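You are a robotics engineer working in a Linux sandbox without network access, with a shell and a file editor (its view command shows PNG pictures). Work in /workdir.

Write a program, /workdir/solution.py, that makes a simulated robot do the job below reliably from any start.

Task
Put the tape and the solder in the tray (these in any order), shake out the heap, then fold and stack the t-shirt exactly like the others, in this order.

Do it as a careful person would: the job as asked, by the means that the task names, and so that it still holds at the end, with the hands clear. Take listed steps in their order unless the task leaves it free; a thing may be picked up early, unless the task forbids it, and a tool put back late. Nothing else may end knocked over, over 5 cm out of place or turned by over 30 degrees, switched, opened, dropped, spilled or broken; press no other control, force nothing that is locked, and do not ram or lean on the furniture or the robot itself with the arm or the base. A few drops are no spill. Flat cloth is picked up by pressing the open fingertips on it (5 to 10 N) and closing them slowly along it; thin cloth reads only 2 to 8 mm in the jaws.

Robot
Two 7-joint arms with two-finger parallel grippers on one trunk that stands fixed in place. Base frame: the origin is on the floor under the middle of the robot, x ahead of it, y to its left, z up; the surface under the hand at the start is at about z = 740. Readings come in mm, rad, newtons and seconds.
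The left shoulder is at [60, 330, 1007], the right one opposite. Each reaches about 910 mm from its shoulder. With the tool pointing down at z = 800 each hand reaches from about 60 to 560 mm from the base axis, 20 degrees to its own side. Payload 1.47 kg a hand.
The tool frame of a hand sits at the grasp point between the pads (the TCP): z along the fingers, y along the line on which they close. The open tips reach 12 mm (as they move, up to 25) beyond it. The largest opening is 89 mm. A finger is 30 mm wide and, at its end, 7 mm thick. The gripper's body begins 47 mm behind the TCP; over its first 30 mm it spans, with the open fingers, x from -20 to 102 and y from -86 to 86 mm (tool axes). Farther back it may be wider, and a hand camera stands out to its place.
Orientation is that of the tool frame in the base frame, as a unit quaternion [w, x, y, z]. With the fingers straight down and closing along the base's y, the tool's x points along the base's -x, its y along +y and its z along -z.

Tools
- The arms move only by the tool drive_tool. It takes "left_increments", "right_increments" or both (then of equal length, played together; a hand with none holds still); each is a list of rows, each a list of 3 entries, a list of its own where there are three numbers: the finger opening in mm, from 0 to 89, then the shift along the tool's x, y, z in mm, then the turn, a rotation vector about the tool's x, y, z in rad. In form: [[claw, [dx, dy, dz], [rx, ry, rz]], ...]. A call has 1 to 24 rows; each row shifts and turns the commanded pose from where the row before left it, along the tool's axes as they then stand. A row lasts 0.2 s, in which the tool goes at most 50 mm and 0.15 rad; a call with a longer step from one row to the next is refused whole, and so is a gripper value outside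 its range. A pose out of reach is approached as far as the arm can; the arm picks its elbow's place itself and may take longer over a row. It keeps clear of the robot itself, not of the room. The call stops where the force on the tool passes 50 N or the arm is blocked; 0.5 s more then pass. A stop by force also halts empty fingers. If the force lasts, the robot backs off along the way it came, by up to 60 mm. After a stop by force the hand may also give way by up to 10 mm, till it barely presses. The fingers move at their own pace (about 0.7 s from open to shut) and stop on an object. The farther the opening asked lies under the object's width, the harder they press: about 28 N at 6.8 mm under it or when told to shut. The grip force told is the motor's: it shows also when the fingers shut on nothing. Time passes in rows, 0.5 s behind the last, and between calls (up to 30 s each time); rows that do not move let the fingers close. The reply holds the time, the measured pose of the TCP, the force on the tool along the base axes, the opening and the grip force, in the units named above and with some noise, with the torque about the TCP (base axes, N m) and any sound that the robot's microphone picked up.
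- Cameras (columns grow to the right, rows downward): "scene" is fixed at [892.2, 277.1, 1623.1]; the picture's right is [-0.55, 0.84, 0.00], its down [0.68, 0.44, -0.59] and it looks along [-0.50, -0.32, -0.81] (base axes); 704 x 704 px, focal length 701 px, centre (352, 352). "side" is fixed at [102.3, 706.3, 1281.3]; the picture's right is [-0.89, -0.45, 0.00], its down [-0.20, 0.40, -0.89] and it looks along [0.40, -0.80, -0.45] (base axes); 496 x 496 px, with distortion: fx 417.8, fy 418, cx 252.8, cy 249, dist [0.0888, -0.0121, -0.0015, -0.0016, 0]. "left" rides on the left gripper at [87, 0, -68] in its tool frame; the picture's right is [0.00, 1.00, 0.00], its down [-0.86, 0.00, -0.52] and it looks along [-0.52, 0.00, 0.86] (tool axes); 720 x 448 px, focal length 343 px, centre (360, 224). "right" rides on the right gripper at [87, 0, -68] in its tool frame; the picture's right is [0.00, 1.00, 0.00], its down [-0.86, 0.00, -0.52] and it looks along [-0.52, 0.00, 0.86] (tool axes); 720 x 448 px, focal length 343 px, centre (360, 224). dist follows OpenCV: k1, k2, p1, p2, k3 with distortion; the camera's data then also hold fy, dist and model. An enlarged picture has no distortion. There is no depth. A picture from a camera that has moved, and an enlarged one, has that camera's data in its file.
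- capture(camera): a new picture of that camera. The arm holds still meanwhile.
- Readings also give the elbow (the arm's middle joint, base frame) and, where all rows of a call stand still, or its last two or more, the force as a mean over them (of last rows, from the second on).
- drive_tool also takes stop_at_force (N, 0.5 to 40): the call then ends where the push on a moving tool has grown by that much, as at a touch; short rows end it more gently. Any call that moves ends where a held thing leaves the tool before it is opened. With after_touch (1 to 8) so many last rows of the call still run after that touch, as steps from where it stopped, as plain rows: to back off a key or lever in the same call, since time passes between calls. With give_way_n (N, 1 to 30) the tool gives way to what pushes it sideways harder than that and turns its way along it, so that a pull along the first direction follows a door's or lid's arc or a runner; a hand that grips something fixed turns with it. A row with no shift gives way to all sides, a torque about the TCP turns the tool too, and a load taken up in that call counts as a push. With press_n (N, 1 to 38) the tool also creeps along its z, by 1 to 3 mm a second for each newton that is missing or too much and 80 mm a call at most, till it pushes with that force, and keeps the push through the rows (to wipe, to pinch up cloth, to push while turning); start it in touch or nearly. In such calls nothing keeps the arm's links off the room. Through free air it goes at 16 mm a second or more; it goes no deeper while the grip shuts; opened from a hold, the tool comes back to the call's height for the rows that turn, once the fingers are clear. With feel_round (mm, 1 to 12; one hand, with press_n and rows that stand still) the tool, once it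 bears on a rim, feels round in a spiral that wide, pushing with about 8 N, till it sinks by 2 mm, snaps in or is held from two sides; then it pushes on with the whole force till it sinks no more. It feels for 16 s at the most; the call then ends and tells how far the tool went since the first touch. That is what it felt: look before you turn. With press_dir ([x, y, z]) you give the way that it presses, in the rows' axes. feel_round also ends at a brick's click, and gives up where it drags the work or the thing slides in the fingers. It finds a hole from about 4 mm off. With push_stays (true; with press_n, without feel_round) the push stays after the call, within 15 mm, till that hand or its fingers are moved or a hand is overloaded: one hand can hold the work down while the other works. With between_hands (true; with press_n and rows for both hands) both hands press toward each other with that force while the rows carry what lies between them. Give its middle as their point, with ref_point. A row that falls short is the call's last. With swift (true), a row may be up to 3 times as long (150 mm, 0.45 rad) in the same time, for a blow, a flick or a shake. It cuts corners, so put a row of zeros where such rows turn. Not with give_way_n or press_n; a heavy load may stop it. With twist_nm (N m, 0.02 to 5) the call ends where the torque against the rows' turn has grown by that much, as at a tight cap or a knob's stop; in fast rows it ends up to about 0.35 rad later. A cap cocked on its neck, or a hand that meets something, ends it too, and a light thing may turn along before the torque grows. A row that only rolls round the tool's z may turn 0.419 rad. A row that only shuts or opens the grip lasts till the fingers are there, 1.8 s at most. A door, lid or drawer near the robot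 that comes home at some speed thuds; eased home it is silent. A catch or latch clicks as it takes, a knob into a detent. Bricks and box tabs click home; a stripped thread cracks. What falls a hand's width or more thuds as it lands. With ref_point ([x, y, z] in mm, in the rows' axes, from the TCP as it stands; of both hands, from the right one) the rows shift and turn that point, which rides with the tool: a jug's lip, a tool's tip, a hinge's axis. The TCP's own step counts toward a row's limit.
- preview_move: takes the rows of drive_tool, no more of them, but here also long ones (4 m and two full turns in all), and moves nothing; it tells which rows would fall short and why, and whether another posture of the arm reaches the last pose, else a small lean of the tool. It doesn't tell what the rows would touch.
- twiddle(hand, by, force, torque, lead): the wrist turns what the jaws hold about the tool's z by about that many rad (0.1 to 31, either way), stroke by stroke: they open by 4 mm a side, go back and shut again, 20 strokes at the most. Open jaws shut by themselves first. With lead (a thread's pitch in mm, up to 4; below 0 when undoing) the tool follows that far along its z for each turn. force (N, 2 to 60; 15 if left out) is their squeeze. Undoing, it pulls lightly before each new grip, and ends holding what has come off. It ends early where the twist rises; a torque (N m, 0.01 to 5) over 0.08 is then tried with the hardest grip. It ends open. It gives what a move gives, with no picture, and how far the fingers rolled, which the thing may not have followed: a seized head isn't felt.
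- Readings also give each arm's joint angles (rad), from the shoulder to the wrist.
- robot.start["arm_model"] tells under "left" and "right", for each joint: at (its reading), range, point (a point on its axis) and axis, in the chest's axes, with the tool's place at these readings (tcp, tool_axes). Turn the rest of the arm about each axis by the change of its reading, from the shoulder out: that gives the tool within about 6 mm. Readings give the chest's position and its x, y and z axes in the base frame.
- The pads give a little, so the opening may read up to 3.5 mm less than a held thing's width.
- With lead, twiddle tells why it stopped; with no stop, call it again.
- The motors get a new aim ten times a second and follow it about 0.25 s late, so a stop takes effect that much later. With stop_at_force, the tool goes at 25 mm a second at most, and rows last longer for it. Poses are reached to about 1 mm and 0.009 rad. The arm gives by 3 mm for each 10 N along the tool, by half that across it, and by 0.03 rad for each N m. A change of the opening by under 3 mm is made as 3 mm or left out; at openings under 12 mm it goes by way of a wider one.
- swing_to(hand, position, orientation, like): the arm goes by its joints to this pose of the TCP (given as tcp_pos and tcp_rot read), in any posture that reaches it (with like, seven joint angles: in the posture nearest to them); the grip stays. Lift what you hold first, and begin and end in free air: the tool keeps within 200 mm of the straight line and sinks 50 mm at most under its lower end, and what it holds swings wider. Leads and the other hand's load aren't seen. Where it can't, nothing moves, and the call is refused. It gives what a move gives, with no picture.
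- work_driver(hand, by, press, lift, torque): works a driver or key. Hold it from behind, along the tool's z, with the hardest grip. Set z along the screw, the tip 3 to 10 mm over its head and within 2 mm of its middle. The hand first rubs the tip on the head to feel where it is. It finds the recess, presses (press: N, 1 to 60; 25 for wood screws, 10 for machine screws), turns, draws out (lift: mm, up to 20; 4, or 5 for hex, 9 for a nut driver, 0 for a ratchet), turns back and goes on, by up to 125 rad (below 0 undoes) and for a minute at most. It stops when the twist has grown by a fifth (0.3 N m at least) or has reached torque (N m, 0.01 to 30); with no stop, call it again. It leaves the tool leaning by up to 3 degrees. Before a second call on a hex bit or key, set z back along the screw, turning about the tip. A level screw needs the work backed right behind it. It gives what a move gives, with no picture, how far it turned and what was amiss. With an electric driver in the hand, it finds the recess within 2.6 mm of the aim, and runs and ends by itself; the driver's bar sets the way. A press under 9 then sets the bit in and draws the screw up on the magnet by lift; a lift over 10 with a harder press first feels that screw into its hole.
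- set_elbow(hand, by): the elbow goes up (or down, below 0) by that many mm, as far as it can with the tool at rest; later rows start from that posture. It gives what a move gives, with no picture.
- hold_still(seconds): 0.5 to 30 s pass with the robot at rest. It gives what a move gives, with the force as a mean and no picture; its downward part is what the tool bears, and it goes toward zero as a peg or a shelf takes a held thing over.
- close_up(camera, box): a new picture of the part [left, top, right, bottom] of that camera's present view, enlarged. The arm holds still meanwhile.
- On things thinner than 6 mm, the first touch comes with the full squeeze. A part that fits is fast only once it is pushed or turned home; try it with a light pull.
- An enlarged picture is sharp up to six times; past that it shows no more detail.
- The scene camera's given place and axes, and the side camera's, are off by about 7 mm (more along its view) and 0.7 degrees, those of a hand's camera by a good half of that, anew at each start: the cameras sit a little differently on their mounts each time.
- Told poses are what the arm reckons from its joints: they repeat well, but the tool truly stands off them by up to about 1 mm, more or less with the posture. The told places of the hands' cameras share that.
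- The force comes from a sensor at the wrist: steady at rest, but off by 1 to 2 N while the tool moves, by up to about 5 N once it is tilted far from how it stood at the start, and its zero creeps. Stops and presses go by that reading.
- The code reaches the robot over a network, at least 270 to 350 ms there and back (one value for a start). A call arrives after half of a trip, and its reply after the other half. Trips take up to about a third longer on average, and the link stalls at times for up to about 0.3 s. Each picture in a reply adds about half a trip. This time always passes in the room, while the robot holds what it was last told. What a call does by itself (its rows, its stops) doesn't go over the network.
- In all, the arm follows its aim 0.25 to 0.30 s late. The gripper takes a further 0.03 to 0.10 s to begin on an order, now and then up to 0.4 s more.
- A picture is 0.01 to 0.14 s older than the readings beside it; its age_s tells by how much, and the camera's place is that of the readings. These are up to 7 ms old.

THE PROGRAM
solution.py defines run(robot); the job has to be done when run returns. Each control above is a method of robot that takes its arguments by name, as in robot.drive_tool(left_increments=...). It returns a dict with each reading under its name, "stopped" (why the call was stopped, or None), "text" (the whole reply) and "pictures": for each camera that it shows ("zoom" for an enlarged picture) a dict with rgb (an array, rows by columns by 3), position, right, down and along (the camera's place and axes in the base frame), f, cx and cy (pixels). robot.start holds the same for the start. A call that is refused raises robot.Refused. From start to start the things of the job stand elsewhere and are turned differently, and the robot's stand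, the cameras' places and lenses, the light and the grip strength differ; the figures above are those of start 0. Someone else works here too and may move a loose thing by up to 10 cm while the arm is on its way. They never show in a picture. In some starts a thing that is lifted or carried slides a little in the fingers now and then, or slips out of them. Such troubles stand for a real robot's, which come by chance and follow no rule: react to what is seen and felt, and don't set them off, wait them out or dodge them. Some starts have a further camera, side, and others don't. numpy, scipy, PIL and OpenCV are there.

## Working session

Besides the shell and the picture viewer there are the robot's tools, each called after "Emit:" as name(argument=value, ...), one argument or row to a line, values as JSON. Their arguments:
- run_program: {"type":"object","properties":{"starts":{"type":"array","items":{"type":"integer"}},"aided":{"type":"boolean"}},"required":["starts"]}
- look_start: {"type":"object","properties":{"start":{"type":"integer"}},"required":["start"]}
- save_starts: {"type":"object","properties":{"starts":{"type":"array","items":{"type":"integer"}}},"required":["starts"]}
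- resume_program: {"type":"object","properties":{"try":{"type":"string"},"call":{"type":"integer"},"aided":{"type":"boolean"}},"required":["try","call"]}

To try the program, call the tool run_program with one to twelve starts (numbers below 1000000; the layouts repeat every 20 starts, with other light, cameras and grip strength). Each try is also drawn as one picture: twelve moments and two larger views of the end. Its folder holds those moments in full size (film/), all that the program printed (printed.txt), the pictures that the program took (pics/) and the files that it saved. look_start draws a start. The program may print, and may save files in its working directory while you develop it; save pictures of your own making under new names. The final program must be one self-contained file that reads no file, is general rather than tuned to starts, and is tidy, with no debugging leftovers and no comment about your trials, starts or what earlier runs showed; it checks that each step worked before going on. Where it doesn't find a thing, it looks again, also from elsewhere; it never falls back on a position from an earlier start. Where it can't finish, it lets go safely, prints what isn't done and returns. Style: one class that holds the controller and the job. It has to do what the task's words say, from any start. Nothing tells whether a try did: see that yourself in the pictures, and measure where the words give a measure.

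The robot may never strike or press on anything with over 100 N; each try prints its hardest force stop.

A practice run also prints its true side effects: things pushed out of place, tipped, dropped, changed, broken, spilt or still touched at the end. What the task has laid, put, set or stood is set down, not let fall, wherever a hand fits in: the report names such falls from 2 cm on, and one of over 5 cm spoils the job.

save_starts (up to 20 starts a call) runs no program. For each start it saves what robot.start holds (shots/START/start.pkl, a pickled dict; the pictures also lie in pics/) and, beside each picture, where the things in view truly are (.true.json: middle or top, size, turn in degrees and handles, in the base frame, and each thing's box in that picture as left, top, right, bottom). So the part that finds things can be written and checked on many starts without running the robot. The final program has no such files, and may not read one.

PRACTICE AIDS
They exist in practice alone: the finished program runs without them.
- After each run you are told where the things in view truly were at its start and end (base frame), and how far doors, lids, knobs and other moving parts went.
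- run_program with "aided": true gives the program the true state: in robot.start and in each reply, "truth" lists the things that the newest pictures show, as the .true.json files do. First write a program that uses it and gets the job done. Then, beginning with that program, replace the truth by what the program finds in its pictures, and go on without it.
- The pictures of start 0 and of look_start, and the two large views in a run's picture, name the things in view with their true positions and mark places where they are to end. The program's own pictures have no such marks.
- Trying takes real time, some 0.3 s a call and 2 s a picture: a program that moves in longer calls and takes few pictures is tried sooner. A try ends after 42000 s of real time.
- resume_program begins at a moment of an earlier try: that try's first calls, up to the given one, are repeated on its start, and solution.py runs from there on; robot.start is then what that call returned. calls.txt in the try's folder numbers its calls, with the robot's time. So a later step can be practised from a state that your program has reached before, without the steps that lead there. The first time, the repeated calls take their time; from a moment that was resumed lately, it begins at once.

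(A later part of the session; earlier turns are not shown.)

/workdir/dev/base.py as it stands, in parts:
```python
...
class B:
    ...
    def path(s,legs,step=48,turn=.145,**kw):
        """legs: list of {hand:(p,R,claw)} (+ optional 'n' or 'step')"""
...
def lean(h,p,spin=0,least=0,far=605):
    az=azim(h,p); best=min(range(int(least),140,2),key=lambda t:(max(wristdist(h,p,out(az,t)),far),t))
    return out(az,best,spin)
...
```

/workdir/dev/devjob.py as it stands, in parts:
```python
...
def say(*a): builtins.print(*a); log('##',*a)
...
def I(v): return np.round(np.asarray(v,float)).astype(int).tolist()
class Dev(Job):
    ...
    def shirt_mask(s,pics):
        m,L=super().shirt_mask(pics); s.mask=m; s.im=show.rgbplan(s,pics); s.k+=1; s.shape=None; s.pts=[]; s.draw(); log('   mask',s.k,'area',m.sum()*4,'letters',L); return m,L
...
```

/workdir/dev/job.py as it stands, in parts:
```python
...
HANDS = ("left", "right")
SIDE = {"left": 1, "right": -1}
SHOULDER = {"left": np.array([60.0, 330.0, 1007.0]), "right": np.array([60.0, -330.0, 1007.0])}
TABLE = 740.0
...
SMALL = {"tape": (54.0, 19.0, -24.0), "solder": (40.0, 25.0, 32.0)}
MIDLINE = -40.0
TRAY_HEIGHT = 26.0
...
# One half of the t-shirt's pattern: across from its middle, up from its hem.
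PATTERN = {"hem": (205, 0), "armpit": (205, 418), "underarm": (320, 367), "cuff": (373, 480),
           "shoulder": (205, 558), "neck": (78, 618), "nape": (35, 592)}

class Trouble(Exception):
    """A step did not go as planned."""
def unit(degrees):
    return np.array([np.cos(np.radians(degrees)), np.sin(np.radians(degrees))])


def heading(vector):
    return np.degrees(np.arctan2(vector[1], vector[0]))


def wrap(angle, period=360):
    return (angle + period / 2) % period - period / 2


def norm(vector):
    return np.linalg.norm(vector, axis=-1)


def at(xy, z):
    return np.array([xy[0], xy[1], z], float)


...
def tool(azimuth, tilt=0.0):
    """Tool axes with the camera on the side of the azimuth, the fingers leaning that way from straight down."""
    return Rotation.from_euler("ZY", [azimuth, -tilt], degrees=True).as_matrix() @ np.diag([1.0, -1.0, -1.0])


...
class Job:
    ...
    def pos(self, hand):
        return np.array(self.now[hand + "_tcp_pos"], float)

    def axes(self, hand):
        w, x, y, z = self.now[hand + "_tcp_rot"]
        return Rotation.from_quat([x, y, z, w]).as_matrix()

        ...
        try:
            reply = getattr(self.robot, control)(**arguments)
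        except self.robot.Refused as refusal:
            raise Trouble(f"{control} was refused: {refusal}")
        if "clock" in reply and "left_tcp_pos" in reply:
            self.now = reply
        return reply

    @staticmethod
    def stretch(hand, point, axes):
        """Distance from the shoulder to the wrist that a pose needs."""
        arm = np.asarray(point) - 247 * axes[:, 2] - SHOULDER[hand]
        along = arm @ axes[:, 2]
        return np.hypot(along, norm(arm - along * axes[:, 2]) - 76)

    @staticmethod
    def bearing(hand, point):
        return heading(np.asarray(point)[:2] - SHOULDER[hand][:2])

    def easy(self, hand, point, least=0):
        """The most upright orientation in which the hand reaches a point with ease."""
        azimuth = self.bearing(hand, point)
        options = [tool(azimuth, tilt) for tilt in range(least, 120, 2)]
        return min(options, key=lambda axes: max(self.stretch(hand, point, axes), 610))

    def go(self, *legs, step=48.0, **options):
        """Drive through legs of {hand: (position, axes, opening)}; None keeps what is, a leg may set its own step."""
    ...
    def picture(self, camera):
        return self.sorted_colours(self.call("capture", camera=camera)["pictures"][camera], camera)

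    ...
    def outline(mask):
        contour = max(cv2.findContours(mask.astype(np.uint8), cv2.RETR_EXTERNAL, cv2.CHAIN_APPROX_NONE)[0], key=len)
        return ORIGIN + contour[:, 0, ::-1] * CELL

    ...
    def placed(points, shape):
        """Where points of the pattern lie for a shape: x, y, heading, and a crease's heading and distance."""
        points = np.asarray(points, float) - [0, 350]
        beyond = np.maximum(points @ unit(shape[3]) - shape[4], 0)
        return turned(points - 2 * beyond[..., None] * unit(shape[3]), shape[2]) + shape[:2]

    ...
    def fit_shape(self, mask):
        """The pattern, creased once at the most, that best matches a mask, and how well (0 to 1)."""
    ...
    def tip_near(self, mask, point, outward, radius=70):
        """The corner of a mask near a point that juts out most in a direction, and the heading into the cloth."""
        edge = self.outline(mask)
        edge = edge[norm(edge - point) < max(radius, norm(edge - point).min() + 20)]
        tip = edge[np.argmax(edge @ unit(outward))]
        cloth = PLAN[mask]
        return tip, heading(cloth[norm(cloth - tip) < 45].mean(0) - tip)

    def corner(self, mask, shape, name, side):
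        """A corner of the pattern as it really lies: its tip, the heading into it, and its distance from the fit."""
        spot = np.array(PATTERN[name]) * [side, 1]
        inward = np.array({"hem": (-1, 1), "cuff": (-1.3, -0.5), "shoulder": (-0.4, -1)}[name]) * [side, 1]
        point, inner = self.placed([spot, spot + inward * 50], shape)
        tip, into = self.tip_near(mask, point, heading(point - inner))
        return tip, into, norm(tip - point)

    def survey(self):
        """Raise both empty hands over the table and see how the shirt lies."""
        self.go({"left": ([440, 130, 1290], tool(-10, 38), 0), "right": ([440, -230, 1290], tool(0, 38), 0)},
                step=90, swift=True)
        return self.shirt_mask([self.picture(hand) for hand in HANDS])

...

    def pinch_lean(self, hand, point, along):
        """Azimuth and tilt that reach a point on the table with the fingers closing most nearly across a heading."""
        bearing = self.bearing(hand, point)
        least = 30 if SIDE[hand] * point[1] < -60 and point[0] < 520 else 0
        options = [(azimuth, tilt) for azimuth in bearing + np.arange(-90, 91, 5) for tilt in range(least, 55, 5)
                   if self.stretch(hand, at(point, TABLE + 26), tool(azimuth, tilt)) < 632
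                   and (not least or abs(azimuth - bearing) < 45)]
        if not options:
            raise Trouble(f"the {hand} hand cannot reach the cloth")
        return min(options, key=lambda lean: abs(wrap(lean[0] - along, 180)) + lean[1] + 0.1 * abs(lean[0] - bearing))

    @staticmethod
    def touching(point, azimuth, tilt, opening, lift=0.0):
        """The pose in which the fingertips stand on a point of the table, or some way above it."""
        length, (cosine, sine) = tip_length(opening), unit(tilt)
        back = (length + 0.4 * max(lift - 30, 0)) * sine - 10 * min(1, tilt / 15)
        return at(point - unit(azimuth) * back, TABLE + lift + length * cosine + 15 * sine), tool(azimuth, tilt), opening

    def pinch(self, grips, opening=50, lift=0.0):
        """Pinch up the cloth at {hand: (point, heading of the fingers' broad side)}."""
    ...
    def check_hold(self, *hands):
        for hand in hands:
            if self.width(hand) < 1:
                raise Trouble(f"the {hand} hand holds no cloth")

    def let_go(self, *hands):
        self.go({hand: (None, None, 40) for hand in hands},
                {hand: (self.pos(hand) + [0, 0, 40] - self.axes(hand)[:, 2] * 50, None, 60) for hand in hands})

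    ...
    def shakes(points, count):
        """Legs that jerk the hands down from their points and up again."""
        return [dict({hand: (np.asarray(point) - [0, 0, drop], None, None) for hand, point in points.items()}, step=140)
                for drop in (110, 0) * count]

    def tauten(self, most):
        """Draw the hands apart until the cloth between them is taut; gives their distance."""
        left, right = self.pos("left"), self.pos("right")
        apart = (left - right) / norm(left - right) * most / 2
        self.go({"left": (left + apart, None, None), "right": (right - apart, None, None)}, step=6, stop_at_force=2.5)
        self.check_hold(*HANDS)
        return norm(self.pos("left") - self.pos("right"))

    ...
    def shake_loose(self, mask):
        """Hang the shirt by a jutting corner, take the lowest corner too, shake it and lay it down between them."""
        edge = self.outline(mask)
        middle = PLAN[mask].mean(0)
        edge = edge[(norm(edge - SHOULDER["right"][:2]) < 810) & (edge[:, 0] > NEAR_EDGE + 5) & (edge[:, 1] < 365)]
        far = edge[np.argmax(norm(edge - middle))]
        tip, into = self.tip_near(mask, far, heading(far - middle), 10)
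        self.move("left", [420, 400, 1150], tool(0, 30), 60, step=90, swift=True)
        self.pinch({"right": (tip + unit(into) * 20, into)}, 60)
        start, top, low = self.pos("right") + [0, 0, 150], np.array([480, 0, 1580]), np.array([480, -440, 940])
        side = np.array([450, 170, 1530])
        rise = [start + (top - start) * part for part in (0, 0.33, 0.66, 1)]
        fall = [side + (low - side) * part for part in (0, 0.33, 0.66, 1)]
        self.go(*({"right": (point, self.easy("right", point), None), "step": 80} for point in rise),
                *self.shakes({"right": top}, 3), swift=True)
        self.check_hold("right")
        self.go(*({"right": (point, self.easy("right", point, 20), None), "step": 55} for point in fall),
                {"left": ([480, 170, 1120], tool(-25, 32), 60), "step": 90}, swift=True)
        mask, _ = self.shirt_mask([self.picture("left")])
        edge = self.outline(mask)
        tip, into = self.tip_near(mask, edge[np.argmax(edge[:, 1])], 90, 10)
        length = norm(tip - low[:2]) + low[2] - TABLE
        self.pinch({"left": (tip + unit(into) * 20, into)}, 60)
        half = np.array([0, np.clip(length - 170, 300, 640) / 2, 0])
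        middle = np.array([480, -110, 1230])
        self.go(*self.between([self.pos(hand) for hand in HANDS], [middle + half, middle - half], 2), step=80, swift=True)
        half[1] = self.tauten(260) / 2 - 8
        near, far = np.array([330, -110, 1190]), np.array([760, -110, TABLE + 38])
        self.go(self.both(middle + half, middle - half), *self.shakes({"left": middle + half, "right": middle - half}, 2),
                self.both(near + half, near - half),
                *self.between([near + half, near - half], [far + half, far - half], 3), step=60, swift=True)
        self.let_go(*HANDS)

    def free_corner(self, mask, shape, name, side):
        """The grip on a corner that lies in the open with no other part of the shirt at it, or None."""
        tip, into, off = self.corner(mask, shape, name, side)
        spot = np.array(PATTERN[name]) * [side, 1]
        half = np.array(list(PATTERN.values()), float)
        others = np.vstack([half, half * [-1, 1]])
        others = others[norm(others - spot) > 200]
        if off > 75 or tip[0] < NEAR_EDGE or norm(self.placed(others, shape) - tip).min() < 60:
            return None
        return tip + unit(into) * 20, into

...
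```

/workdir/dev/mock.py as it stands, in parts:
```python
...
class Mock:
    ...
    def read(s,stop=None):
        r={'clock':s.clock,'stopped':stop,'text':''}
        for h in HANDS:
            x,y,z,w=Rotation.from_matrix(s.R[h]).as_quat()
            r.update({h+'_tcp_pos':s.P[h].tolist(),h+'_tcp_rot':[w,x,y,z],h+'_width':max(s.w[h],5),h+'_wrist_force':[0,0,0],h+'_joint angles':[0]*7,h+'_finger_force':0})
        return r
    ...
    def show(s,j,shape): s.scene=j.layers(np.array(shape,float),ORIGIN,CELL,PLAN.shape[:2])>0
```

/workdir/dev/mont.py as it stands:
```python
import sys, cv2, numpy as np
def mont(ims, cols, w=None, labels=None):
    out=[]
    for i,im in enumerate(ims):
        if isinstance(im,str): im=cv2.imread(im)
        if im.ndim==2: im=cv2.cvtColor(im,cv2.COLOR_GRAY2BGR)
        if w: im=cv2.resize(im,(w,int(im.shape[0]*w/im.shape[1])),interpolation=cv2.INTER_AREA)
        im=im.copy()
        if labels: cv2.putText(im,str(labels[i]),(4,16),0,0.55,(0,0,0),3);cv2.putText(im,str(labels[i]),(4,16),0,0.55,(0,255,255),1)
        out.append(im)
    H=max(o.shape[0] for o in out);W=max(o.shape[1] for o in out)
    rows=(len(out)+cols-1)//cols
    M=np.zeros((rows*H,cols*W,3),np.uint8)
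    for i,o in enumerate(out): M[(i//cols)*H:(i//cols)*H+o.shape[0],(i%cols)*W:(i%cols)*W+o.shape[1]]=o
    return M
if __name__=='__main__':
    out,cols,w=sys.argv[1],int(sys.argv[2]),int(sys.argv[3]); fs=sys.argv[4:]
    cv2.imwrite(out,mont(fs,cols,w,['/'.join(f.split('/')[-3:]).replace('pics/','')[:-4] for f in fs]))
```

```bash
cd /workdir; cp dev/job.py dev/job_v1.py; python3 - <<'E'
s=open('dev/job.py').read()
s=s.replace('''PATTERN = {"hem": (205, 0), "armpit": (205, 418), "underarm": (320, 367), "cuff": (373, 480),
           "shoulder": (205, 558), "neck": (78, 618), "nape": (35, 592)}''','''PATTERN = {"hem": (205, 0), "armpit": (205, 410), "underarm": (295, 388), "cuff": (360, 512),
           "shoulder": (208, 592), "neck": (82, 645), "nape": (35, 623)}''')
s=s.replace("MIDLINE = -40.0","MIDLINE = -25.0")
s=s.replace('''    def easy(self, hand, point, least=0):
        """The most upright orientation in which the hand reaches a point with ease."""
        azimuth = self.bearing(hand, point)
        options = [tool(azimuth, tilt) for tilt in range(least, 120, 2)]
''','''    def easy(self, hand, point, least=0, azimuth=None):
        """The most upright orientation in which the hand reaches a point with ease, rolled to an azimuth if given."""
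        bearing = self.bearing(hand, point)
        roll = Rotation.from_euler("z", 0 if azimuth is None else bearing - azimuth, degrees=True).as_matrix()
        options = [tool(bearing, tilt) @ roll for tilt in range(least, 120, 2)]
''')
a=s.index("    def pinch_lean("); b=s.index("    @staticmethod\n    def touching")
s=s[:a]+'''    def pinch_lean(self, hand, point, along):
        """Azimuth and tilt that reach a point on the table with the fingers closing most nearly across a heading."""
        bearing = self.bearing(hand, point)
        least = 30 if SIDE[hand] * point[1] < -60 and point[0] < 520 else 0
        options = [(bearing + turn, tilt) for tilt in range(least, 60, 5) for turn in range(-150, 151, 5)
                   if abs(turn) <= (45 if least else 90 if tilt else 150)
                   and self.stretch(hand, *self.touching(point, bearing + turn, tilt, 40)[:2]) < 634]
        if not options:
            raise Trouble(f"the {hand} hand cannot reach the cloth")
        return min(options, key=lambda lean: abs(wrap(lean[0] - along, 180)) + 0.05 * abs(wrap(lean[0] - along))
                   + lean[1] + 0.02 * abs(lean[0] - bearing))

'''+s[b:]
s=s.replace('''        self.pinch({"left": (tip + unit(into) * 20, into)}, 60)
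''','''        self.pinch({"left": (tip + unit(into) * 16, into)}, 44)
''')
s=s.replace('''        self.pinch({"right": (tip + unit(into) * 20, into)}, 60)
''','''        self.pinch({"right": (tip + unit(into) * 20, self.bearing("right", tip) + wrap(into - self.bearing("right", tip), 180))}, 60)
''')
a=s.index("    def free_corner(")
s=s[:a]+'''    def shoulder_grips(self, mask, shape, face_up):
        """Where each hand has to take a shoulder for the print to end up below, or None if one of them is hidden."""
        edge = self.outline(mask)
        points = []
        for side in (-1, 1) if face_up else (1, -1):
            spot, inner = self.placed([[side * 180, 604], [side * 173, 588]], shape)
            near = edge[np.argmin(norm(edge - spot))]
            if norm(near - spot) > 45:
                return None
            points.append(near + inner - spot)
        return points if abs(norm(points[0] - points[1]) - 346) < 60 else None

    def pinch_pair(self, points, opening=40):
        """Pinch two points, the first with the left hand, closing along the line between them."""
        along = heading(points[0] - points[1]) - 90
        self.pinch({hand: (point, along) for hand, point in zip(HANDS, points)}, opening)

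    def span(self):
        """Middle, heading and half length of the line from the right hand to the left, and how each is turned to it."""
        left, right = (self.pos(hand) for hand in HANDS)
        across = 90 + wrap(heading(left - right) - 90)
        twists = {hand: wrap(heading(self.axes(hand)[:, 1]) + 180 - across) for hand in HANDS}
        return (left + right) / 2, across, norm(left - right) / 2, twists

    def pair(self, middle, across, radius, twists, **extra):
        """A leg that has the hands on both sides of a middle, turned along with the line between them."""
        points = {hand: np.asarray(middle) + at(unit(across) * radius * SIDE[hand], 0) for hand in HANDS}
        return dict({hand: (point, self.easy(hand, point, 0, across - 90 + twists[hand]), None)
                     for hand, point in points.items()}, **extra)

    def hoist(self, top, goal):
        """Legs that lift what both hands hold to a top, turning the line between them to a heading."""
        start, across, radius, twists = self.span()
        return [self.pair(start + (top - start) * part, goal + (across - goal) * rest, radius - 12, twists)
                for part, rest in ((0.1, 1), (0.3, 0.75), (0.5, 0.5), (0.75, 0.25), (1, 0))]

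    def change_hands(self):
        """Set the two corners down one behind the other, and take each with the other hand."""
        _, across, radius, twists = self.span()
        goal = 0 if across < 90 else 180
        twists = {hand: np.clip(twist, -20, 20) if goal == 0 else twist for hand, twist in twists.items()}
        end = np.array([330 + radius, 0, TABLE + 34])
        self.go(*self.hoist(np.array([end[0], -150, 1380]), goal),
                *(self.pair(end + [0, -150 * part, 600 * part], goal, radius - 12, twists) for part in (0.66, 0.33, 0)),
                step=80, swift=True)
        self.check_hold(*HANDS)
        points = [self.pos(hand)[:2] + self.axes(hand)[:2, 2] * 20 - [0, 8] for hand in HANDS[::-1]]
        self.let_go(*HANDS)
        self.go({hand: (self.pos(hand) + [0, 170 * SIDE[hand], 40], tool(self.bearing(hand, self.pos(hand))), None) for hand in HANDS},
                {hand: (at(point + [0, 170 * SIDE[hand]], 880), tool(0), None) for hand, point in zip(HANDS, points)},
                step=100, swift=True)
        self.pinch_pair(points, 50)

    def lay_out(self):
        """Shake the shirt by its shoulders, swing the hem out and lay it flat toward the robot."""
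        top = np.array([500, MIDLINE, 1410])
        twists = self.span()[3]
        self.go(*self.hoist(top, 90), step=80, swift=True)
        radius = self.tauten(110) / 2 - 4

        def leg(x, z, step):
            return self.pair([x, MIDLINE, z], 90, radius, twists, step=step)

        self.go(leg(*top[::2], 50), *self.shakes({hand: top + [0, radius * SIDE[hand], 0] for hand in HANDS}, 2),
                leg(500, 1400, 50), leg(660, 1395, 85), leg(810, 1385, 80), leg(835, 1310, 85), leg(835, 1250, 70),
                leg(700, 1100, 70), leg(560, 960, 70), leg(420, 830, 65), leg(335, TABLE + 32, 55), swift=True)
        self.check_hold(*HANDS)
        self.let_go(*HANDS)

    def spread(self, points):
        if points[0][1] - points[1][1] > -60 and all(
                norm(point - SHOULDER[hand][:2]) < 850 for hand, point in zip(HANDS, points)):
            self.pinch_pair(points)
        else:
            self.pinch_pair(points[::-1])
            self.change_hands()
        self.lay_out()
'''
s=s.replace("        twists = {hand: np.clip(twist, -20, 20) if goal == 0 else twist for hand, twist in twists.items()}\n","")
open('dev/job.py','w').write(s)
E
cat > /tmp/m/t.py <<'E'
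import sys; sys.path.insert(0,'/workdir/dev')
from mock import *
open('log.txt','w')
r=Mock(); j=Dev(r)
for sh,up in (([720,-130,129,236,62],0),([720,-100,41,318,75],1)):
    r.show(j,sh); m,_=j.survey(); s,q=j.fit_shape(m); c=r.clock; p=j.shoulder_grips(m,s,up); say(sh,p); j.spread(p); say(r.clock-c)
E
cd /tmp/m; python3 t.py; cut -c1-200 log.txt | sed 's/ F.0,0,0. q.0,0,0,0,0,0,0.//g'; grep -n -B2 -A6 "## 1 area" /workdir/runs/013_start6/log.txt | cut -c1-150; sed -n 66,74p /workdir/runs/013_start6/calls.txt
```

```text
[720, -130, 129, 236, 62] [array([ 426.84668271, -143.3968183 ]), array([ 644.05295286, -414.50322775])]
15.250000000000002
[720, -100, 41, 318, 75] [array([433.77594275, -33.49130364]), array([695.20514143, 193.32947203])]
27.050000000000004
1 <module>/survey 1 r0(+0) c1.1  l[440,130,1290] w5.0 | r[440,-230,1290] w5.0 ['']
2 capture {'camera': 'left'} +0
3 capture {'camera': 'right'} +0
   mask 1 area 199824 letters 0.0
   fit [720, -129, 129, 236, 62] 0.987
## [720, -130, 129, 236, 62] [array([ 426.84668271, -143.3968183 ]), array([ 644.05295286, -414.50322775])]
   pinch {'left': ([427, -143], 39, [-7, 30]), 'right': ([644, -415], 39, [37, 0])} (40,) {}
4 pinch/pinch 12 r1(+1) c5.1  l[425,-143,769] w5.0 | r[644,-415,765] w5.0 ['']
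5 spread/lay_out 12 r1(+0) c8.4  l[500,138,1410] w5.0 | r[500,-188,1410] w5.0 ['']
6 tauten/tauten 10 r1(+0) c10.2 force changed l[500,165,1410] w5.0 | r[500,-215,1410] w5.0 ['']
   taut 380.08334521765437
7 spread/lay_out 23 r1(+0) c15.7  l[335,161,772] w5.0 | r[335,-211,772] w5.0 ['']
8 lay_out/let_go 3 r1(+0) c17.1  l[335,161,862] w60.0 | r[335,-211,862] w60.0 ['']
## 15.250000000000002
9 <module>/survey 5 r1(+0) c19.0  l[440,130,1290] w5.0 | r[440,-230,1290] w5.0 ['']
10 capture {'camera': 'left'} +0
11 capture {'camera': 'right'} +0
   mask 2 area 198772 letters 0.0
   fit [720, -99, 41, 318, 74] 0.983
## [720, -100, 41, 318, 75] [array([433.77594275, -33.49130364]), array([695.20514143, 193.32947203])]
   pinch {'left': ([695, 193], -49, [-47, 0]), 'right': ([434, -33], -49, [-47, 0])} (40,) {}
12 pinch/pinch 12 r2(+1) c23.0  l[695,193,765] w5.0 | r[434,-33,765] w5.0 ['']
13 spread/change_hands 20 r2(+0) c27.9  l[664,0,774] w5.0 | r[342,0,774] w5.0 ['']
14 change_hands/let_go 3 r2(+0) c29.3  l[663,1,864] w60.0 | r[342,0,864] w60.0 ['']
15 spread/change_hands 10 r2(+0) c32.1  l[342,162,880] w60.0 | r[665,-178,880] w60.0 ['']
   pinch {'left': ([342, -8], 90, [90, 0]), 'right': ([665, -8], 90, [88, 0])} (50,) {}
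16 pinch/pinch 10 r2(+0) c35.0  l[342,-8,765] w5.0 | r[665,-8,765] w5.0 ['']
17 spread/lay_out 11 r2(+0) c38.0  l[500,124,1410] w5.0 | r[500,-174,1410] w5.0 ['']
18 tauten/tauten 10 r2(+0) c39.9 force changed l[500,152,1410] w5.0 | r[500,-202,1410] w5.0 ['']
   taut 353.72382411339277
19 spread/lay_out 23 r2(+0) c45.4  l[335,148,772] w5.0 | r[335,-198,772] w5.0 ['']
20 lay_out/let_go 3 r2(+0) c46.8  l[335,148,862] w60.0 | r[335,-198,862] w60.0 ['']
## 27.050000000000004
82-   mask 3 area 210608 letters 0.0
83-   fit [701, -148, 127, 233, 101] 0.911
84:## 1 area 210608 letters 0.0 [701, -148, 127, 233, 101] 0.91 clock 146.8
85-   pinch {'left': ([770, 263], -61, [-60, 5]), 'right': ([409, 61], -40, [8, 30])} () {}
86-71 pinch/pinch 13 r1019(+91) c157.7  l[770,261,766] w3.2 F[1,0,1] q[-0.1,1.1,0.3,0.9,-0.2,1.1,-0.9] | r[409,63,770] w4.4 F[0,0,3] q[0.5,0.4,0.4,2.2
87-72 next_hold/spread_by_side 12 r1070(+51) c161.2  l[472,132,1379] w3.2 F[2,-1,-2] q[0.2,-0.1,0.2,1.2,0.1,1.6,-0.0] | r[473,-344,1468] w4.4 F[1,2,-1
88-73 tauten/tauten 12 r1097(+27) c163.2 stopped in row 5 (right hand): the force on the tool changed by as much as was a l[471,150,1376] w3.6 F[0,-3,
89-   taut 521.2979570264974
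90-74 next_hold/spread_by_side 24 r1180(+82) c169.7  l[736,131,779] w3.6 F[0,-2,0] q[0.2,1.0,0.1,1.2,-0.1,0.9,0.1] | r[795,-370,776] w4.4 F[0,1,-1] q[
66 141.1 s drive_tool
67 143.6 s drive_tool
68 146.8 s drive_tool
69 147.1 s capture
70 147.6 s capture
71 157.7 s drive_tool
72 161.2 s drive_tool
73 163.2 s drive_tool
74 169.7 s drive_tool
```

```bash
cd /workdir; cat > solution.py <<'E'
import sys; sys.path.insert(0,'/workdir/dev')
from devjob import *
def run(robot):
    j=Dev(robot,'013_start6')
    try:
        m,L=j.shirt_mask([j.picture(h) for h in HANDS]); sh,q=j.fit_shape(m)
        p=j.shoulder_grips(m,sh,L>1500); say(I(sh),q,p)
        j.spread(p)
        m,L=j.survey(); sh,q=j.fit_shape(m); say('area',m.sum()*4,'letters',L,I(sh),round(q,2),'clock',j.now['clock'])
    except Trouble as t:
        say('TROUBLE',t); j.picture('scene')
E
```

```text
(no output)
```

Emit:
resume_program(
  try="013_start6",
  call=68,
  aided=true,
)

```text
start 6: the program ran to its end; ended at 170 s after 10 calls; force stops 0; side effects: odds tray was pushed out of place; picture: runs/014_start6/film.png
truly, at the start (base frame, mm): tape middle [348.0, -52.0, 749.0], turned -59.0 degrees; tray top [418.0, 139.0, 744.0], turned -67.0 degrees; solder middle [367.0, -414.0, 752.0], turned 96.0 degrees; red t-shirt middle [646.0, -219.0, 779.0], its own corners (two of the hem, then the upper outer ends) [[518.0, -214.0, 742.0], [658.0, -184.0, 741.0], [543.0, -326.0, 742.0], [561.0, -151.0, 741.0]], the middle of its top edge [781.0, -251.0, 744.0], 13% lying open; tray middle [418.0, 139.0, 753.0], turned -67.0 degrees
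truly, at the end (base frame, mm): tape middle [938.0, 262.0, 753.0], turned -79.0 degrees; tray top [937.0, 293.0, 744.0], turned -88.0 degrees; solder middle [945.0, 315.0, 756.0], turned 75.0 degrees; red t-shirt middle [576.0, -27.0, 748.0], its own corners (two of the hem, then the upper outer ends) [[661.0, 143.0, 742.0], [863.0, -168.0, 742.0], [477.0, -212.0, 741.0], [442.0, 175.0, 749.0]], the middle of its top edge [285.0, -51.0, 742.0], 66% lying open
[721, -123, 126, 234, 84] 0.9275242958326471 [array([ 427.05379957, -122.23597019]), array([ 628.80981585, -406.92063845])]
area 231740 letters 84.0 [547, 57, 172, 281, 140] 0.88 clock 169.1
```

```bash
cd /workdir; cut -c1-250 runs/014_start6/log.txt; python3 dev/mont.py view/a.png 2 800 runs/014_start6/see0*.png; ls runs/014_start6/film
```

```text
1 capture {'camera': 'left'} +1
     {'top_z': 789.0, 'own_corners': [[756, 270, 742], [515, -60, 746], [767, -489, 764], [389, 50, 745]], 'lies_open': 0.61, 'neck': [493, -312, 742]}
2 capture {'camera': 'right'} +1
   mask 1 area 210644 letters 0.0
   fit [721, -123, 126, 234, 84] 0.928
## [721, -123, 126, 234, 84] 0.9275242958326471 [array([ 427.05379957, -122.23597019]), array([ 628.80981585, -406.92063845])]
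   pinch {'left': ([427, -122], 35, [-6, 30]), 'right': ([629, -407], 35, [37, 0])} (40,) {}
3 pinch/pinch 12 r35(+34) c152.5  l[425,-123,771] w1.6 F[1,-1,3] q[-1.3,-0.8,2.3,2.1,0.4,0.2,0.7] | r[630,-405,767] w4.4 F[-2,1,6] q[0.3,0.7,-0.5,1.8,0.4,0.8,-1.1] 
4 spread/lay_out 12 r120(+84) c155.7  l[501,136,1408] w1.6 F[1,-1,-2] q[-1.7,0.2,2.4,1.1,-0.3,1.5,-0.2] | r[501,-186,1406] w4.0 F[1,0,-2] q[0.8,-0.2,-0.4,1.2,-0.1,1.5,0.4] 
5 tauten/tauten 10 r162(+42) c157.8 stopped in row 6 (right hand): the force on the tool changed by as much as was a l[501,157,1408] w1.6 F[1,-2,0] q[-1.7,0.3,2.4,1.2,-0.3,1.5,-0.2] | r[500,-205,1407] w4.0 F[0,2,-1] q[0.8,-0.2,-0.4,1.2,-0.1,1.5,0.3] 
   taut 362.2018774109267
6 spread/lay_out 23 r229(+68) c163.8  l[337,155,771] w1.6 F[1,-3,1] q[-1.5,0.1,2.1,2.8,-0.1,0.4,-0.1] | r[336,-202,773] w4.0 F[0,2,1] q[0.8,-0.1,-0.4,2.8,-0.1,0.4,0.5] 
7 lay_out/let_go 3 r246(+17) c166.2  l[337,154,862] w60.4 F[0,0,0] q[-1.8,0.4,2.3,2.7,-0.4,0.8,0.2] | r[336,-202,862] w60.0 F[0,0,0] q[0.8,-0.4,-0.4,2.8,-0.2,0.8,0.6] 
8 run/survey 5 r249(+2) c169.1  l[438,130,1289] w0.0 F[0,0,0] q[-2.0,0.5,2.8,1.8,-0.6,1.3,0.7] | r[439,-230,1290] w0.0 F[0,0,0] q[0.7,-0.6,-0.2,1.9,-0.4,1.3,0.5] 
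9 capture {'camera': 'left'} +1
     {'top_z': 786.0, 'own_corners': [[661, 143, 742], [863, -168, 742], [477, -212, 741], [442, 175, 749]], 'lies_open': 0.66, 'neck': [285, -51, 742]}
10 capture {'camera': 'right'} +1
   mask 2 area 231740 letters 84.0
   fit [547, 57, 172, 281, 140] 0.877
## area 231740 letters 84.0 [547, 57, 172, 281, 140] 0.88 clock 169.1
00_0s.png
01_14s.png
02_25s.png
03_43s.png
04_58s.png
05_71s.png
06_82s.png
07_95s.png
08_113s.png
09_136s.png
10_152s.png
11_170s.png
```

View /workdir/view/a.png

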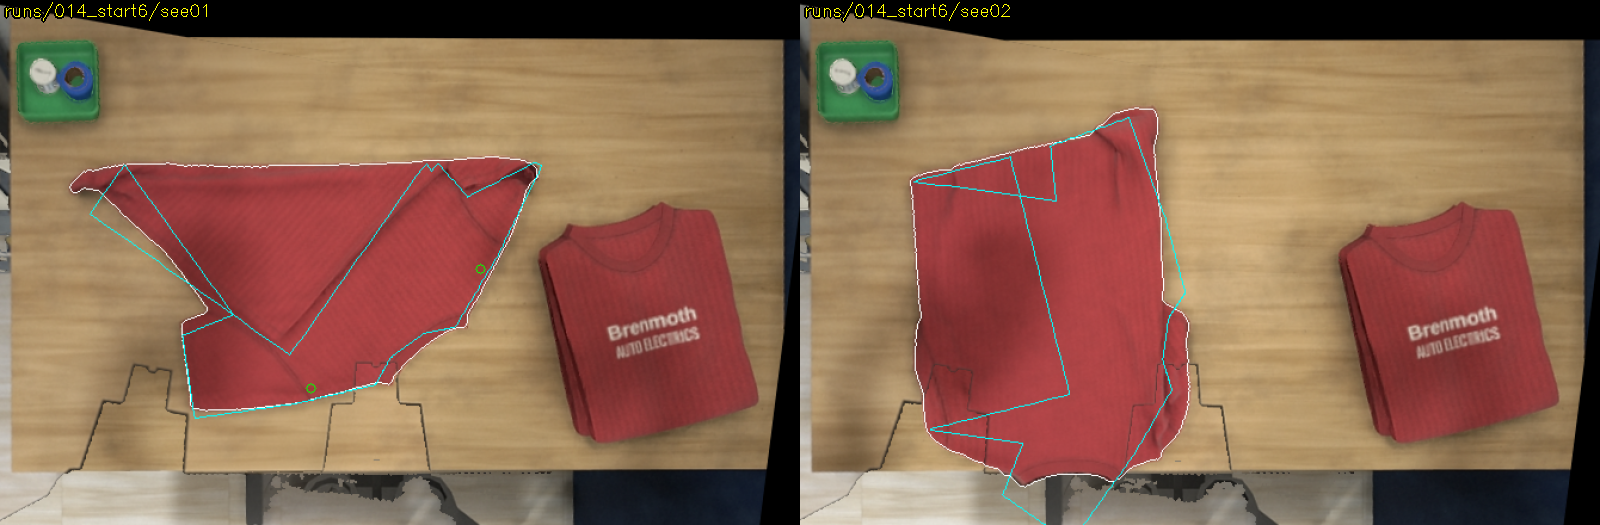

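View /workdir/runs/014_start6/film.png

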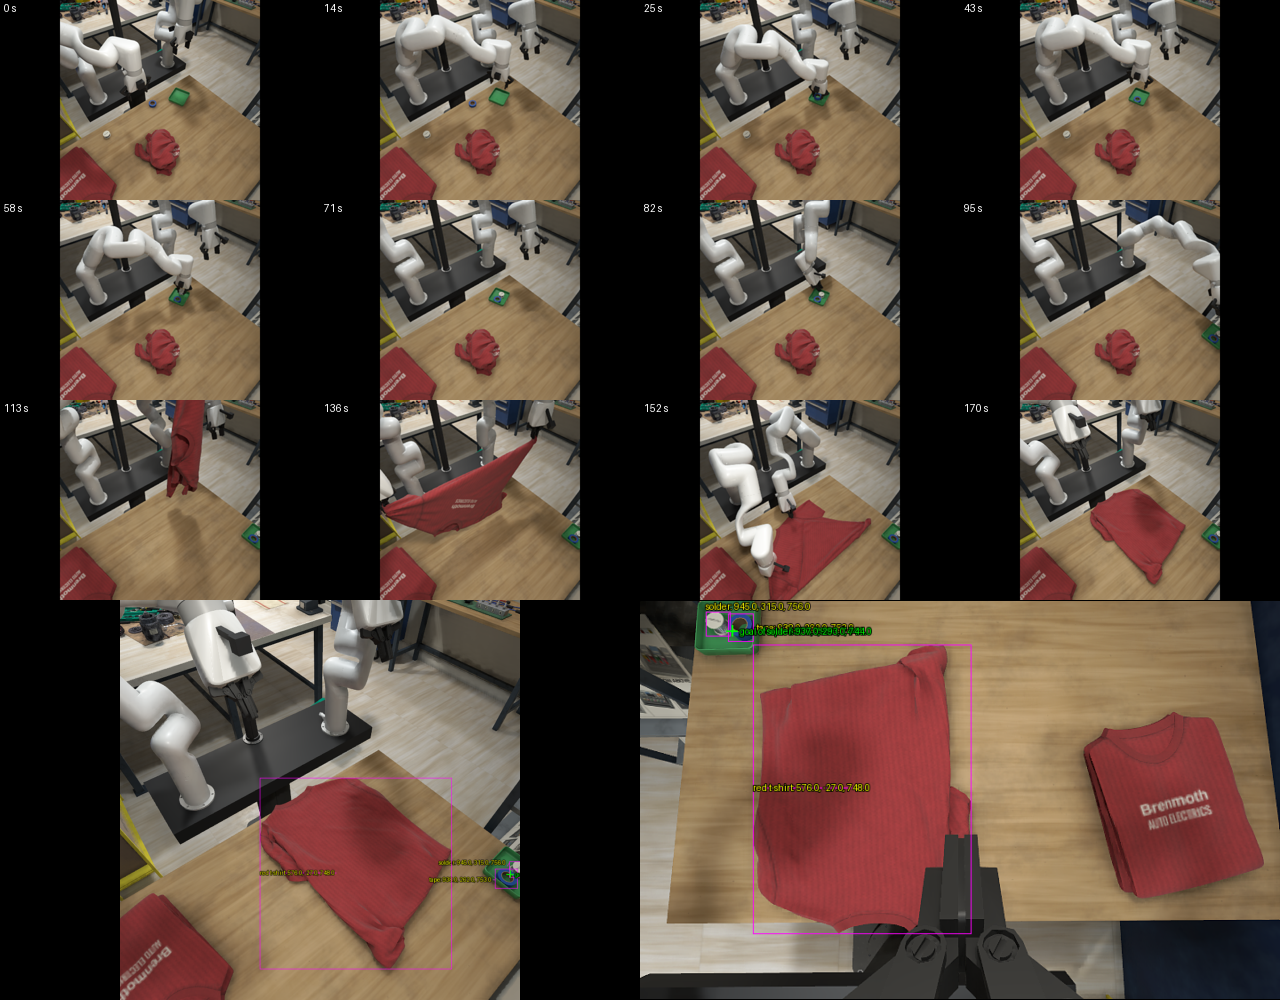

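```bash
cd /workdir; python3 - <<'E'
s=open('dev/job.py').read()
s=s.replace('''        options = [tool(bearing, tilt) @ roll for tilt in range(least, 120, 2)]
        return min(options, key=lambda axes: max(self.stretch(hand, point, axes), 610))
''','''        options = [tool(bearing, tilt) @ roll for tilt in sorted(range(least or -40, 120, 2), key=abs)]
        return min(options, key=lambda axes: max(abs(self.stretch(hand, point, axes) - 425), 185))
''')
a=s.index("    def shoulder_grips("); b=s.index("    def pinch_pair(")
s=s[:a]+'''    def corner_grips(self, mask, shape, name, inset):
        """The points at which to pinch a pair of corners, or None if one of them is not out in the open."""
        points = []
        for side in (1, -1):
            tip, into, off = self.corner(mask, shape, name, side)
            if off > 75:
                return None
            points.append(tip + unit(into) * inset)
        return points if norm(points[0] - points[1]) > 1.6 * PATTERN[name][0] else None

'''+s[b:]
s=s.replace('''    def hoist(self, top, goal):
        """Legs that lift what both hands hold to a top, turning the line between them to a heading."""
        start, across, radius, twists = self.span()
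        return [self.pair(start + (top - start) * part, goal + (across - goal) * rest, radius - 12, twists)
                for part, rest in ((0.1, 1), (0.3, 0.75), (0.5, 0.5), (0.75, 0.25), (1, 0))]
''','''    def hoist(self, top, goal, reach):
        """Legs that lift what both hands hold to a top, turning the line between them to a heading."""
        start, across, radius, twists = self.span()
        return [self.pair(start + (top - start) * part, goal + (across - goal) * rest,
                          reach + (radius - 8 - reach) * rest ** 2, twists)
                for part, rest in ((0.1, 1), (0.3, 0.75), (0.5, 0.5), (0.75, 0.25), (1, 0))]
''')
a=s.index("    def change_hands(")
s=s[:a]+'''    def change_hands(self):
        """Set the two cuffs down one behind the other, and take each with the other hand."""
        _, across, _, twists = self.span()
        goal = 0 if across < 90 else 180
        end = np.array([520, 0, TABLE + 34])
        self.go(*self.hoist(end + [0, -260, 560], goal, 170),
                *(self.pair(end + [0, -260 * part, 560 * part ** 2], goal, 170, twists) for part in (0.66, 0.33, 0)),
                step=80, swift=True)
        self.check_hold(*HANDS)
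        points = [self.pos(hand)[:2] + self.axes(hand)[:2, 2] * 20 - [0, 8] for hand in HANDS[::-1]]
        self.let_go(*HANDS)
        self.go({hand: (self.pos(hand) + [0, 170 * SIDE[hand], 40], tool(self.bearing(hand, self.pos(hand))), None)
                 for hand in HANDS},
                {hand: (at(point + [0, 170 * SIDE[hand]], 880), tool(0), None) for hand, point in zip(HANDS, points)},
                step=100, swift=True)
        self.pinch_pair(points, 50)

    def lay_out(self):
        """Shake the shirt by its cuffs and lay it toward the robot, the yoke dropping over the table's edge."""
        top = np.array([520, MIDLINE, 1440])
        twists = self.span()[3]
        self.go(*self.hoist(top, 90, 290), step=80, swift=True)
        radius = self.tauten(180) / 2 - 4

        def leg(x, z, step):
            return self.pair([x, MIDLINE, z], 90, radius, twists, step=step)

        self.go(leg(*top[::2], 50), *self.shakes({hand: top + [0, radius * SIDE[hand], 0] for hand in HANDS}, 2),
                leg(670, 1420, 52), leg(820, 1380, 54), leg(825, 1330, 55), leg(800, 1260, 80),
                leg(650, 1130, 70), leg(450, 1000, 85), leg(300, 950, 80), leg(240, 920, 70), swift=True)
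        self.go(leg(245, 840, 45), leg(262, TABLE + 36, 35), swift=True)
        self.check_hold(*HANDS)
        self.let_go(*HANDS)

    def spread(self, points):
        if points[0][1] - points[1][1] > -60 and all(
                norm(point - SHOULDER[hand][:2]) < 850 for hand, point in zip(HANDS, points)):
            self.pinch_pair(points, 50)
        else:
            self.pinch_pair(points[::-1], 50)
            self.change_hands()
        self.lay_out()

    def draw_out(self, points):
        """Pull the shirt by its hem until all of it lies on the table."""
        self.pinch_pair(points, 36)
        start, across, radius, twists = self.span()
        along = start + [0, 0, 25]
        ends = [np.array([905, MIDLINE + SIDE[hand] * (radius + 4)]) for hand in HANDS]
        leans = [self.pinch_lean(hand, end, 0) for hand, end in zip(HANDS, ends)]
        self.go(self.pair(along, across, radius, twists),
                *({hand: self.touching(end, *lean, 0, lift) for hand, end, lean in zip(HANDS, ends, leans)}
                  for lift in (25, 6)), step=30)
        self.check_hold(*HANDS)
        self.let_go(*HANDS)
'''
open('dev/job.py','w').write(s)
E
cat > /tmp/m/t.py <<'E'
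import sys; sys.path.insert(0,'/workdir/dev')
from mock import *
open('log.txt','w')
r=Mock(); j=Dev(r)
for sh,up in (([720,-130,129,236,62],0),([720,-100,41,318,75],1)):
    r.show(j,sh); m,_=j.survey(); s,q=j.fit_shape(m); c=r.clock; p=j.corner_grips(m,s,'cuff',20); say(sh,p); j.spread(p[::-1] if up else p); say(r.clock-c)
r.show(j,[420,-25,90,0,600]); m,_=j.survey(); s,q=j.fit_shape(m); j.draw_out(j.corner_grips(m,s,'hem',24))
E
cd /tmp/m; python3 t.py; cut -c1-200 log.txt | sed 's/ F.0,0,0. q.0,0,0,0,0,0,0.//g'
cd /workdir; cat > solution.py <<'E'
import sys; sys.path.insert(0,'/workdir/dev')
from devjob import *
def run(robot):
    j=Dev(robot,'013_start6')
    try:
        m,L=j.shirt_mask([j.picture(h) for h in HANDS]); sh,q=j.fit_shape(m)
        p=j.corner_grips(m,sh,'cuff',20); say(I(sh),q,p)
        j.spread(p)
        m,L=j.survey(); sh,q=j.fit_shape(m); say('area',m.sum()*4,'letters',L,I(sh),round(q,2),'clock',j.now['clock'])
        P=[]
        for side in (1,-1):
            tip,into=j.tip_near(m,np.array([770,MIDLINE+side*205]),side*45); P.append(tip+unit(into)*24)
        j.draw_out(P)
        m,L=j.survey(); sh,q=j.fit_shape(m); say('area',m.sum()*4,'letters',L,I(sh),round(q,2),'clock',j.now['clock'])
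    except Trouble as t:
        say('TROUBLE',t); j.picture('scene')
E
```

```text
[720, -130, 129, 236, 62] [array([385.48168584,  34.28451442]), array([ 801.83174984, -492.77772696])]
17.099999999999998
[720, -100, 41, 318, 75] [array([729.31845194, 242.30349036]), array([ 360.63630881, -204.74135041])]
REACH left [([690, -260, 1334], 665)]
REACH right [([692, -9, 873], 643)]
29.900000000000006
1 <module>/survey 1 r0(+0) c1.1  l[440,130,1290] w5.0 | r[440,-230,1290] w5.0 ['']
2 capture {'camera': 'left'} +0
3 capture {'camera': 'right'} +0
   mask 1 area 199824 letters 0.0
   fit [720, -129, 129, 236, 62] 0.987
## [720, -130, 129, 236, 62] [array([385.48168584,  34.28451442]), array([ 801.83174984, -492.77772696])]
   pinch {'left': ([385, 34], 38, [38, 0]), 'right': ([802, -493], 38, [38, 25])} (50,) {}
4 pinch/pinch 13 r1(+1) c5.3  l[385,34,765] w5.0 | r[802,-493,769] w5.0 ['']
5 spread/lay_out 11 r1(+0) c8.4  l[520,265,1440] w5.0 | r[520,-315,1440] w5.0 ['']
6 tauten/tauten 15 r1(+0) c10.6 force changed l[520,307,1440] w5.0 | r[520,-357,1440] w5.0 ['']
   taut 664.0000000000002
7 spread/lay_out 22 r1(+0) c15.9  l[240,303,920] w5.0 | r[240,-353,920] w5.0 ['']
8 spread/lay_out 4 r1(+0) c17.5  l[262,303,776] w5.0 | r[262,-353,776] w5.0 ['']
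9 lay_out/let_go 3 r1(+0) c18.9  l[284,300,861] w60.0 | r[284,-355,861] w60.0 ['']
## 17.099999999999998
10 <module>/survey 6 r1(+0) c21.0  l[440,130,1290] w5.0 | r[440,-230,1290] w5.0 ['']
11 capture {'camera': 'left'} +0
12 capture {'camera': 'right'} +0
   mask 2 area 198772 letters 0.0
   fit [720, -99, 41, 318, 74] 0.983
## [720, -100, 41, 318, 75] [array([729.31845194, 242.30349036]), array([ 360.63630881, -204.74135041])]
   pinch {'left': ([729, 242], -40, [-37, 0]), 'right': ([361, -205], -40, [-37, 0])} (50,) {}
13 pinch/pinch 12 r2(+1) c25.0  l[729,242,765] w5.0 | r[361,-205,765] w5.0 ['']
## REACH left [([690, -260, 1334], 665)]
14 spread/change_hands 23 r2(+0) c30.5  l[690,0,774] w5.0 | r[350,0,774] w5.0 ['']
15 change_hands/let_go 3 r2(+0) c31.9  l[685,2,864] w60.0 | r[350,0,864] w60.0 ['']
16 spread/change_hands 10 r2(+0) c34.8  l[350,162,880] w60.0 | r[692,-179,880] w60.0 ['']
   pinch {'left': ([350, -8], 90, [91, 0]), 'right': ([692, -9], 90, [92, 0])} (50,) {}
## REACH right [([692, -9, 873], 643)]
17 pinch/pinch 10 r2(+0) c37.6  l[350,-8,765] w5.0 | r[692,-9,765] w5.0 ['']
18 spread/lay_out 13 r2(+0) c41.1  l[520,265,1440] w5.0 | r[520,-315,1440] w5.0 ['']
19 tauten/tauten 15 r2(+0) c43.4 force changed l[520,307,1440] w5.0 | r[520,-357,1440] w5.0 ['']
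   taut 664.0000000000014
20 spread/lay_out 22 r2(+0) c48.6  l[240,303,920] w5.0 | r[240,-353,920] w5.0 ['']
21 spread/lay_out 4 r2(+0) c50.2  l[262,303,776] w5.0 | r[262,-353,776] w5.0 ['']
22 lay_out/let_go 3 r2(+0) c51.7  l[284,300,861] w60.0 | r[284,-355,861] w60.0 ['']
## 29.900000000000006
23 <module>/survey 6 r2(+0) c53.8  l[440,130,1290] w5.0 | r[440,-230,1290] w5.0 ['']
24 capture {'camera': 'left'} +0
25 capture {'camera': 'right'} +0
   mask 3 area 275028 letters 0.0
   fit [418, -28, 90, -1, 639] 0.988
   pinch {'left': ([752, 160], 0, [1, 5]), 'right': ([750, -212], 0, [0, 0])} (36,) {}
26 pinch/pinch 12 r2(+1) c57.8  l[753,160,766] w5.0 | r[750,-212,765] w5.0 ['']
27 <module>/draw_out 8 r2(+0) c60.2  l[896,165,773] w5.0 | r[898,-215,774] w5.0 ['']
28 draw_out/let_go 3 r2(+0) c61.7  l[858,166,845] w60.0 | r[862,-213,849] w60.0 ['']
```

```bash
cd /workdir; python3 - <<'E'
s=open('dev/job.py').read()
s=s.replace("end = np.array([520, 0, TABLE + 34])","end = np.array([500, 0, TABLE + 34])")
s=s.replace("self.hoist(end + [0, -260, 560], goal, 170)","self.hoist(end + [0, -210, 540], goal, 160)")
s=s.replace("self.pair(end + [0, -260 * part, 560 * part ** 2], goal, 170, twists)","self.pair(end + [0, -210 * part, 540 * part ** 2], goal, 160, twists)")
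open('dev/job.py','w').write(s)
E
```

```text
(no output)
```

Emit:
resume_program(
  try="013_start6",
  call=68,
  aided=true,
)

```text
start 6: the program ran to its end; ended at 179 s after 12 calls; force stops 0; side effects: shirt on the floor; odds tray was pushed out of place; picture: runs/015_start6/film.png
truly, at the start (base frame, mm): tape middle [348.0, -52.0, 749.0], turned -59.0 degrees; tray top [418.0, 139.0, 744.0], turned -67.0 degrees; solder middle [367.0, -414.0, 752.0], turned 96.0 degrees; red t-shirt middle [646.0, -219.0, 779.0], its own corners (two of the hem, then the upper outer ends) [[518.0, -214.0, 742.0], [658.0, -184.0, 741.0], [543.0, -326.0, 742.0], [561.0, -151.0, 741.0]], the middle of its top edge [781.0, -251.0, 744.0], 13% lying open; tray middle [418.0, 139.0, 753.0], turned -67.0 degrees
truly, at the end (base frame, mm): tape middle [938.0, 262.0, 753.0], turned -79.0 degrees; tray top [937.0, 293.0, 744.0], turned -88.0 degrees; solder middle [945.0, 315.0, 756.0], turned 75.0 degrees; red t-shirt middle [299.0, -20.0, 23.0], its own corners (two of the hem, then the upper outer ends) [[169.0, 158.0, 25.0], [173.0, -236.0, 9.0], [287.0, -238.0, 1.0], [306.0, 166.0, 1.0]], the middle of its top edge [326.0, -10.0, 2.0], 29% lying open
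[722, -130, 125, 236, 82] 0.9254689042448174 [array([409.35091516,  61.18011686]), array([ 789.06413647, -481.24116749])]
TROUBLE the shirt was not found
```

```bash
cd /workdir; d=$(ls -d runs/* | tail -1); cut -c1-250 $d/log.txt; python3 dev/mont.py view/a.png 2 800 $d/see0*.png
```

```text
1 capture {'camera': 'left'} +1
     {'top_z': 789.0, 'own_corners': [[756, 270, 742], [515, -60, 746], [767, -489, 764], [389, 50, 745]], 'lies_open': 0.61, 'neck': [493, -312, 742]}
2 capture {'camera': 'right'} +1
   mask 1 area 210600 letters 0.0
   fit [722, -130, 125, 236, 82] 0.925
## [722, -130, 125, 236, 82] 0.9254689042448174 [array([409.35091516,  61.18011686]), array([ 789.06413647, -481.24116749])]
   pinch {'left': ([409, 61], 35, [37, 0]), 'right': ([789, -481], 35, [33, 15])} (50,) {}
3 pinch/pinch 13 r97(+95) c156.8  l[411,59,767] w8.0 F[1,-2,6] q[-0.3,0.5,0.9,2.3,-0.6,0.6,1.8] | r[792,-478,770] w4.4 F[0,1,3] q[-0.1,1.2,-0.4,0.9,0.7,1.0,-1.1] 
4 spread/lay_out 11 r149(+52) c160.2  l[521,262,1440] w3.6 F[0,-1,-1] q[-0.7,-0.2,0.6,1.1,0.2,1.4,0.1] | r[521,-314,1439] w4.0 F[0,0,-1] q[0.8,-0.2,-0.6,1.1,-0.3,1.4,0.2] 
5 tauten/tauten 15 r188(+39) c163.2 stopped in row 9 (right hand): the force on the tool changed by as much as was a l[521,304,1440] w3.6 F[0,-2,-1] q[-0.7,-0.2,0.5,1.1,0.3,1.4,-0.0] | r[522,-356,1438] w4.0 F[0,1,-1] q[0.9,-0.3,-0.7,1.1,-0.2,1.4,0.1]
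   taut 660.1034691622216
6 spread/lay_out 22 r273(+85) c170.0  l[239,299,920] w3.6 F[0,-1,-1] q[-0.4,-0.9,0.5,2.8,0.3,1.5,-0.2] | r[240,-352,921] w4.0 F[0,0,0] q[0.5,-0.9,-0.6,2.8,-0.3,1.5,0.3] 
7 spread/lay_out 4 r296(+23) c171.8  l[262,301,776] w3.6 F[0,0,0] q[-0.6,-0.1,0.8,2.8,0.1,0.9,0.1] | r[260,-350,776] w4.0 F[0,0,-1] q[0.8,-0.2,-0.9,2.8,-0.2,0.9,0.1] 
8 lay_out/let_go 3 r323(+27) c173.9  l[282,298,861] w59.6 F[0,0,0] q[-0.6,-0.4,0.7,2.6,0.2,1.3,-0.0] | r[282,-352,862] w60.0 F[0,0,0] q[0.7,-0.4,-0.8,2.6,-0.3,1.3,0.2] 
9 run/survey 6 r356(+33) c176.7  l[442,131,1289] w0.0 F[0,0,0] q[-0.5,-0.7,0.6,1.8,0.4,1.2,-0.0] | r[442,-230,1287] w0.0 F[0,0,0] q[0.7,-0.6,-0.2,1.9,-0.5,1.3,0.6] 
10 capture {'camera': 'left'} +6
     {'top_z': 75.0, 'own_corners': [[169, 158, 25], [173, -236, 9], [287, -238, 1], [306, 166, 1]], 'lies_open': 0.29, 'neck': [326, -10, 2]}
11 capture {'camera': 'right'} +7
## TROUBLE the shirt was not found
12 capture {'camera': 'scene'} +8
```

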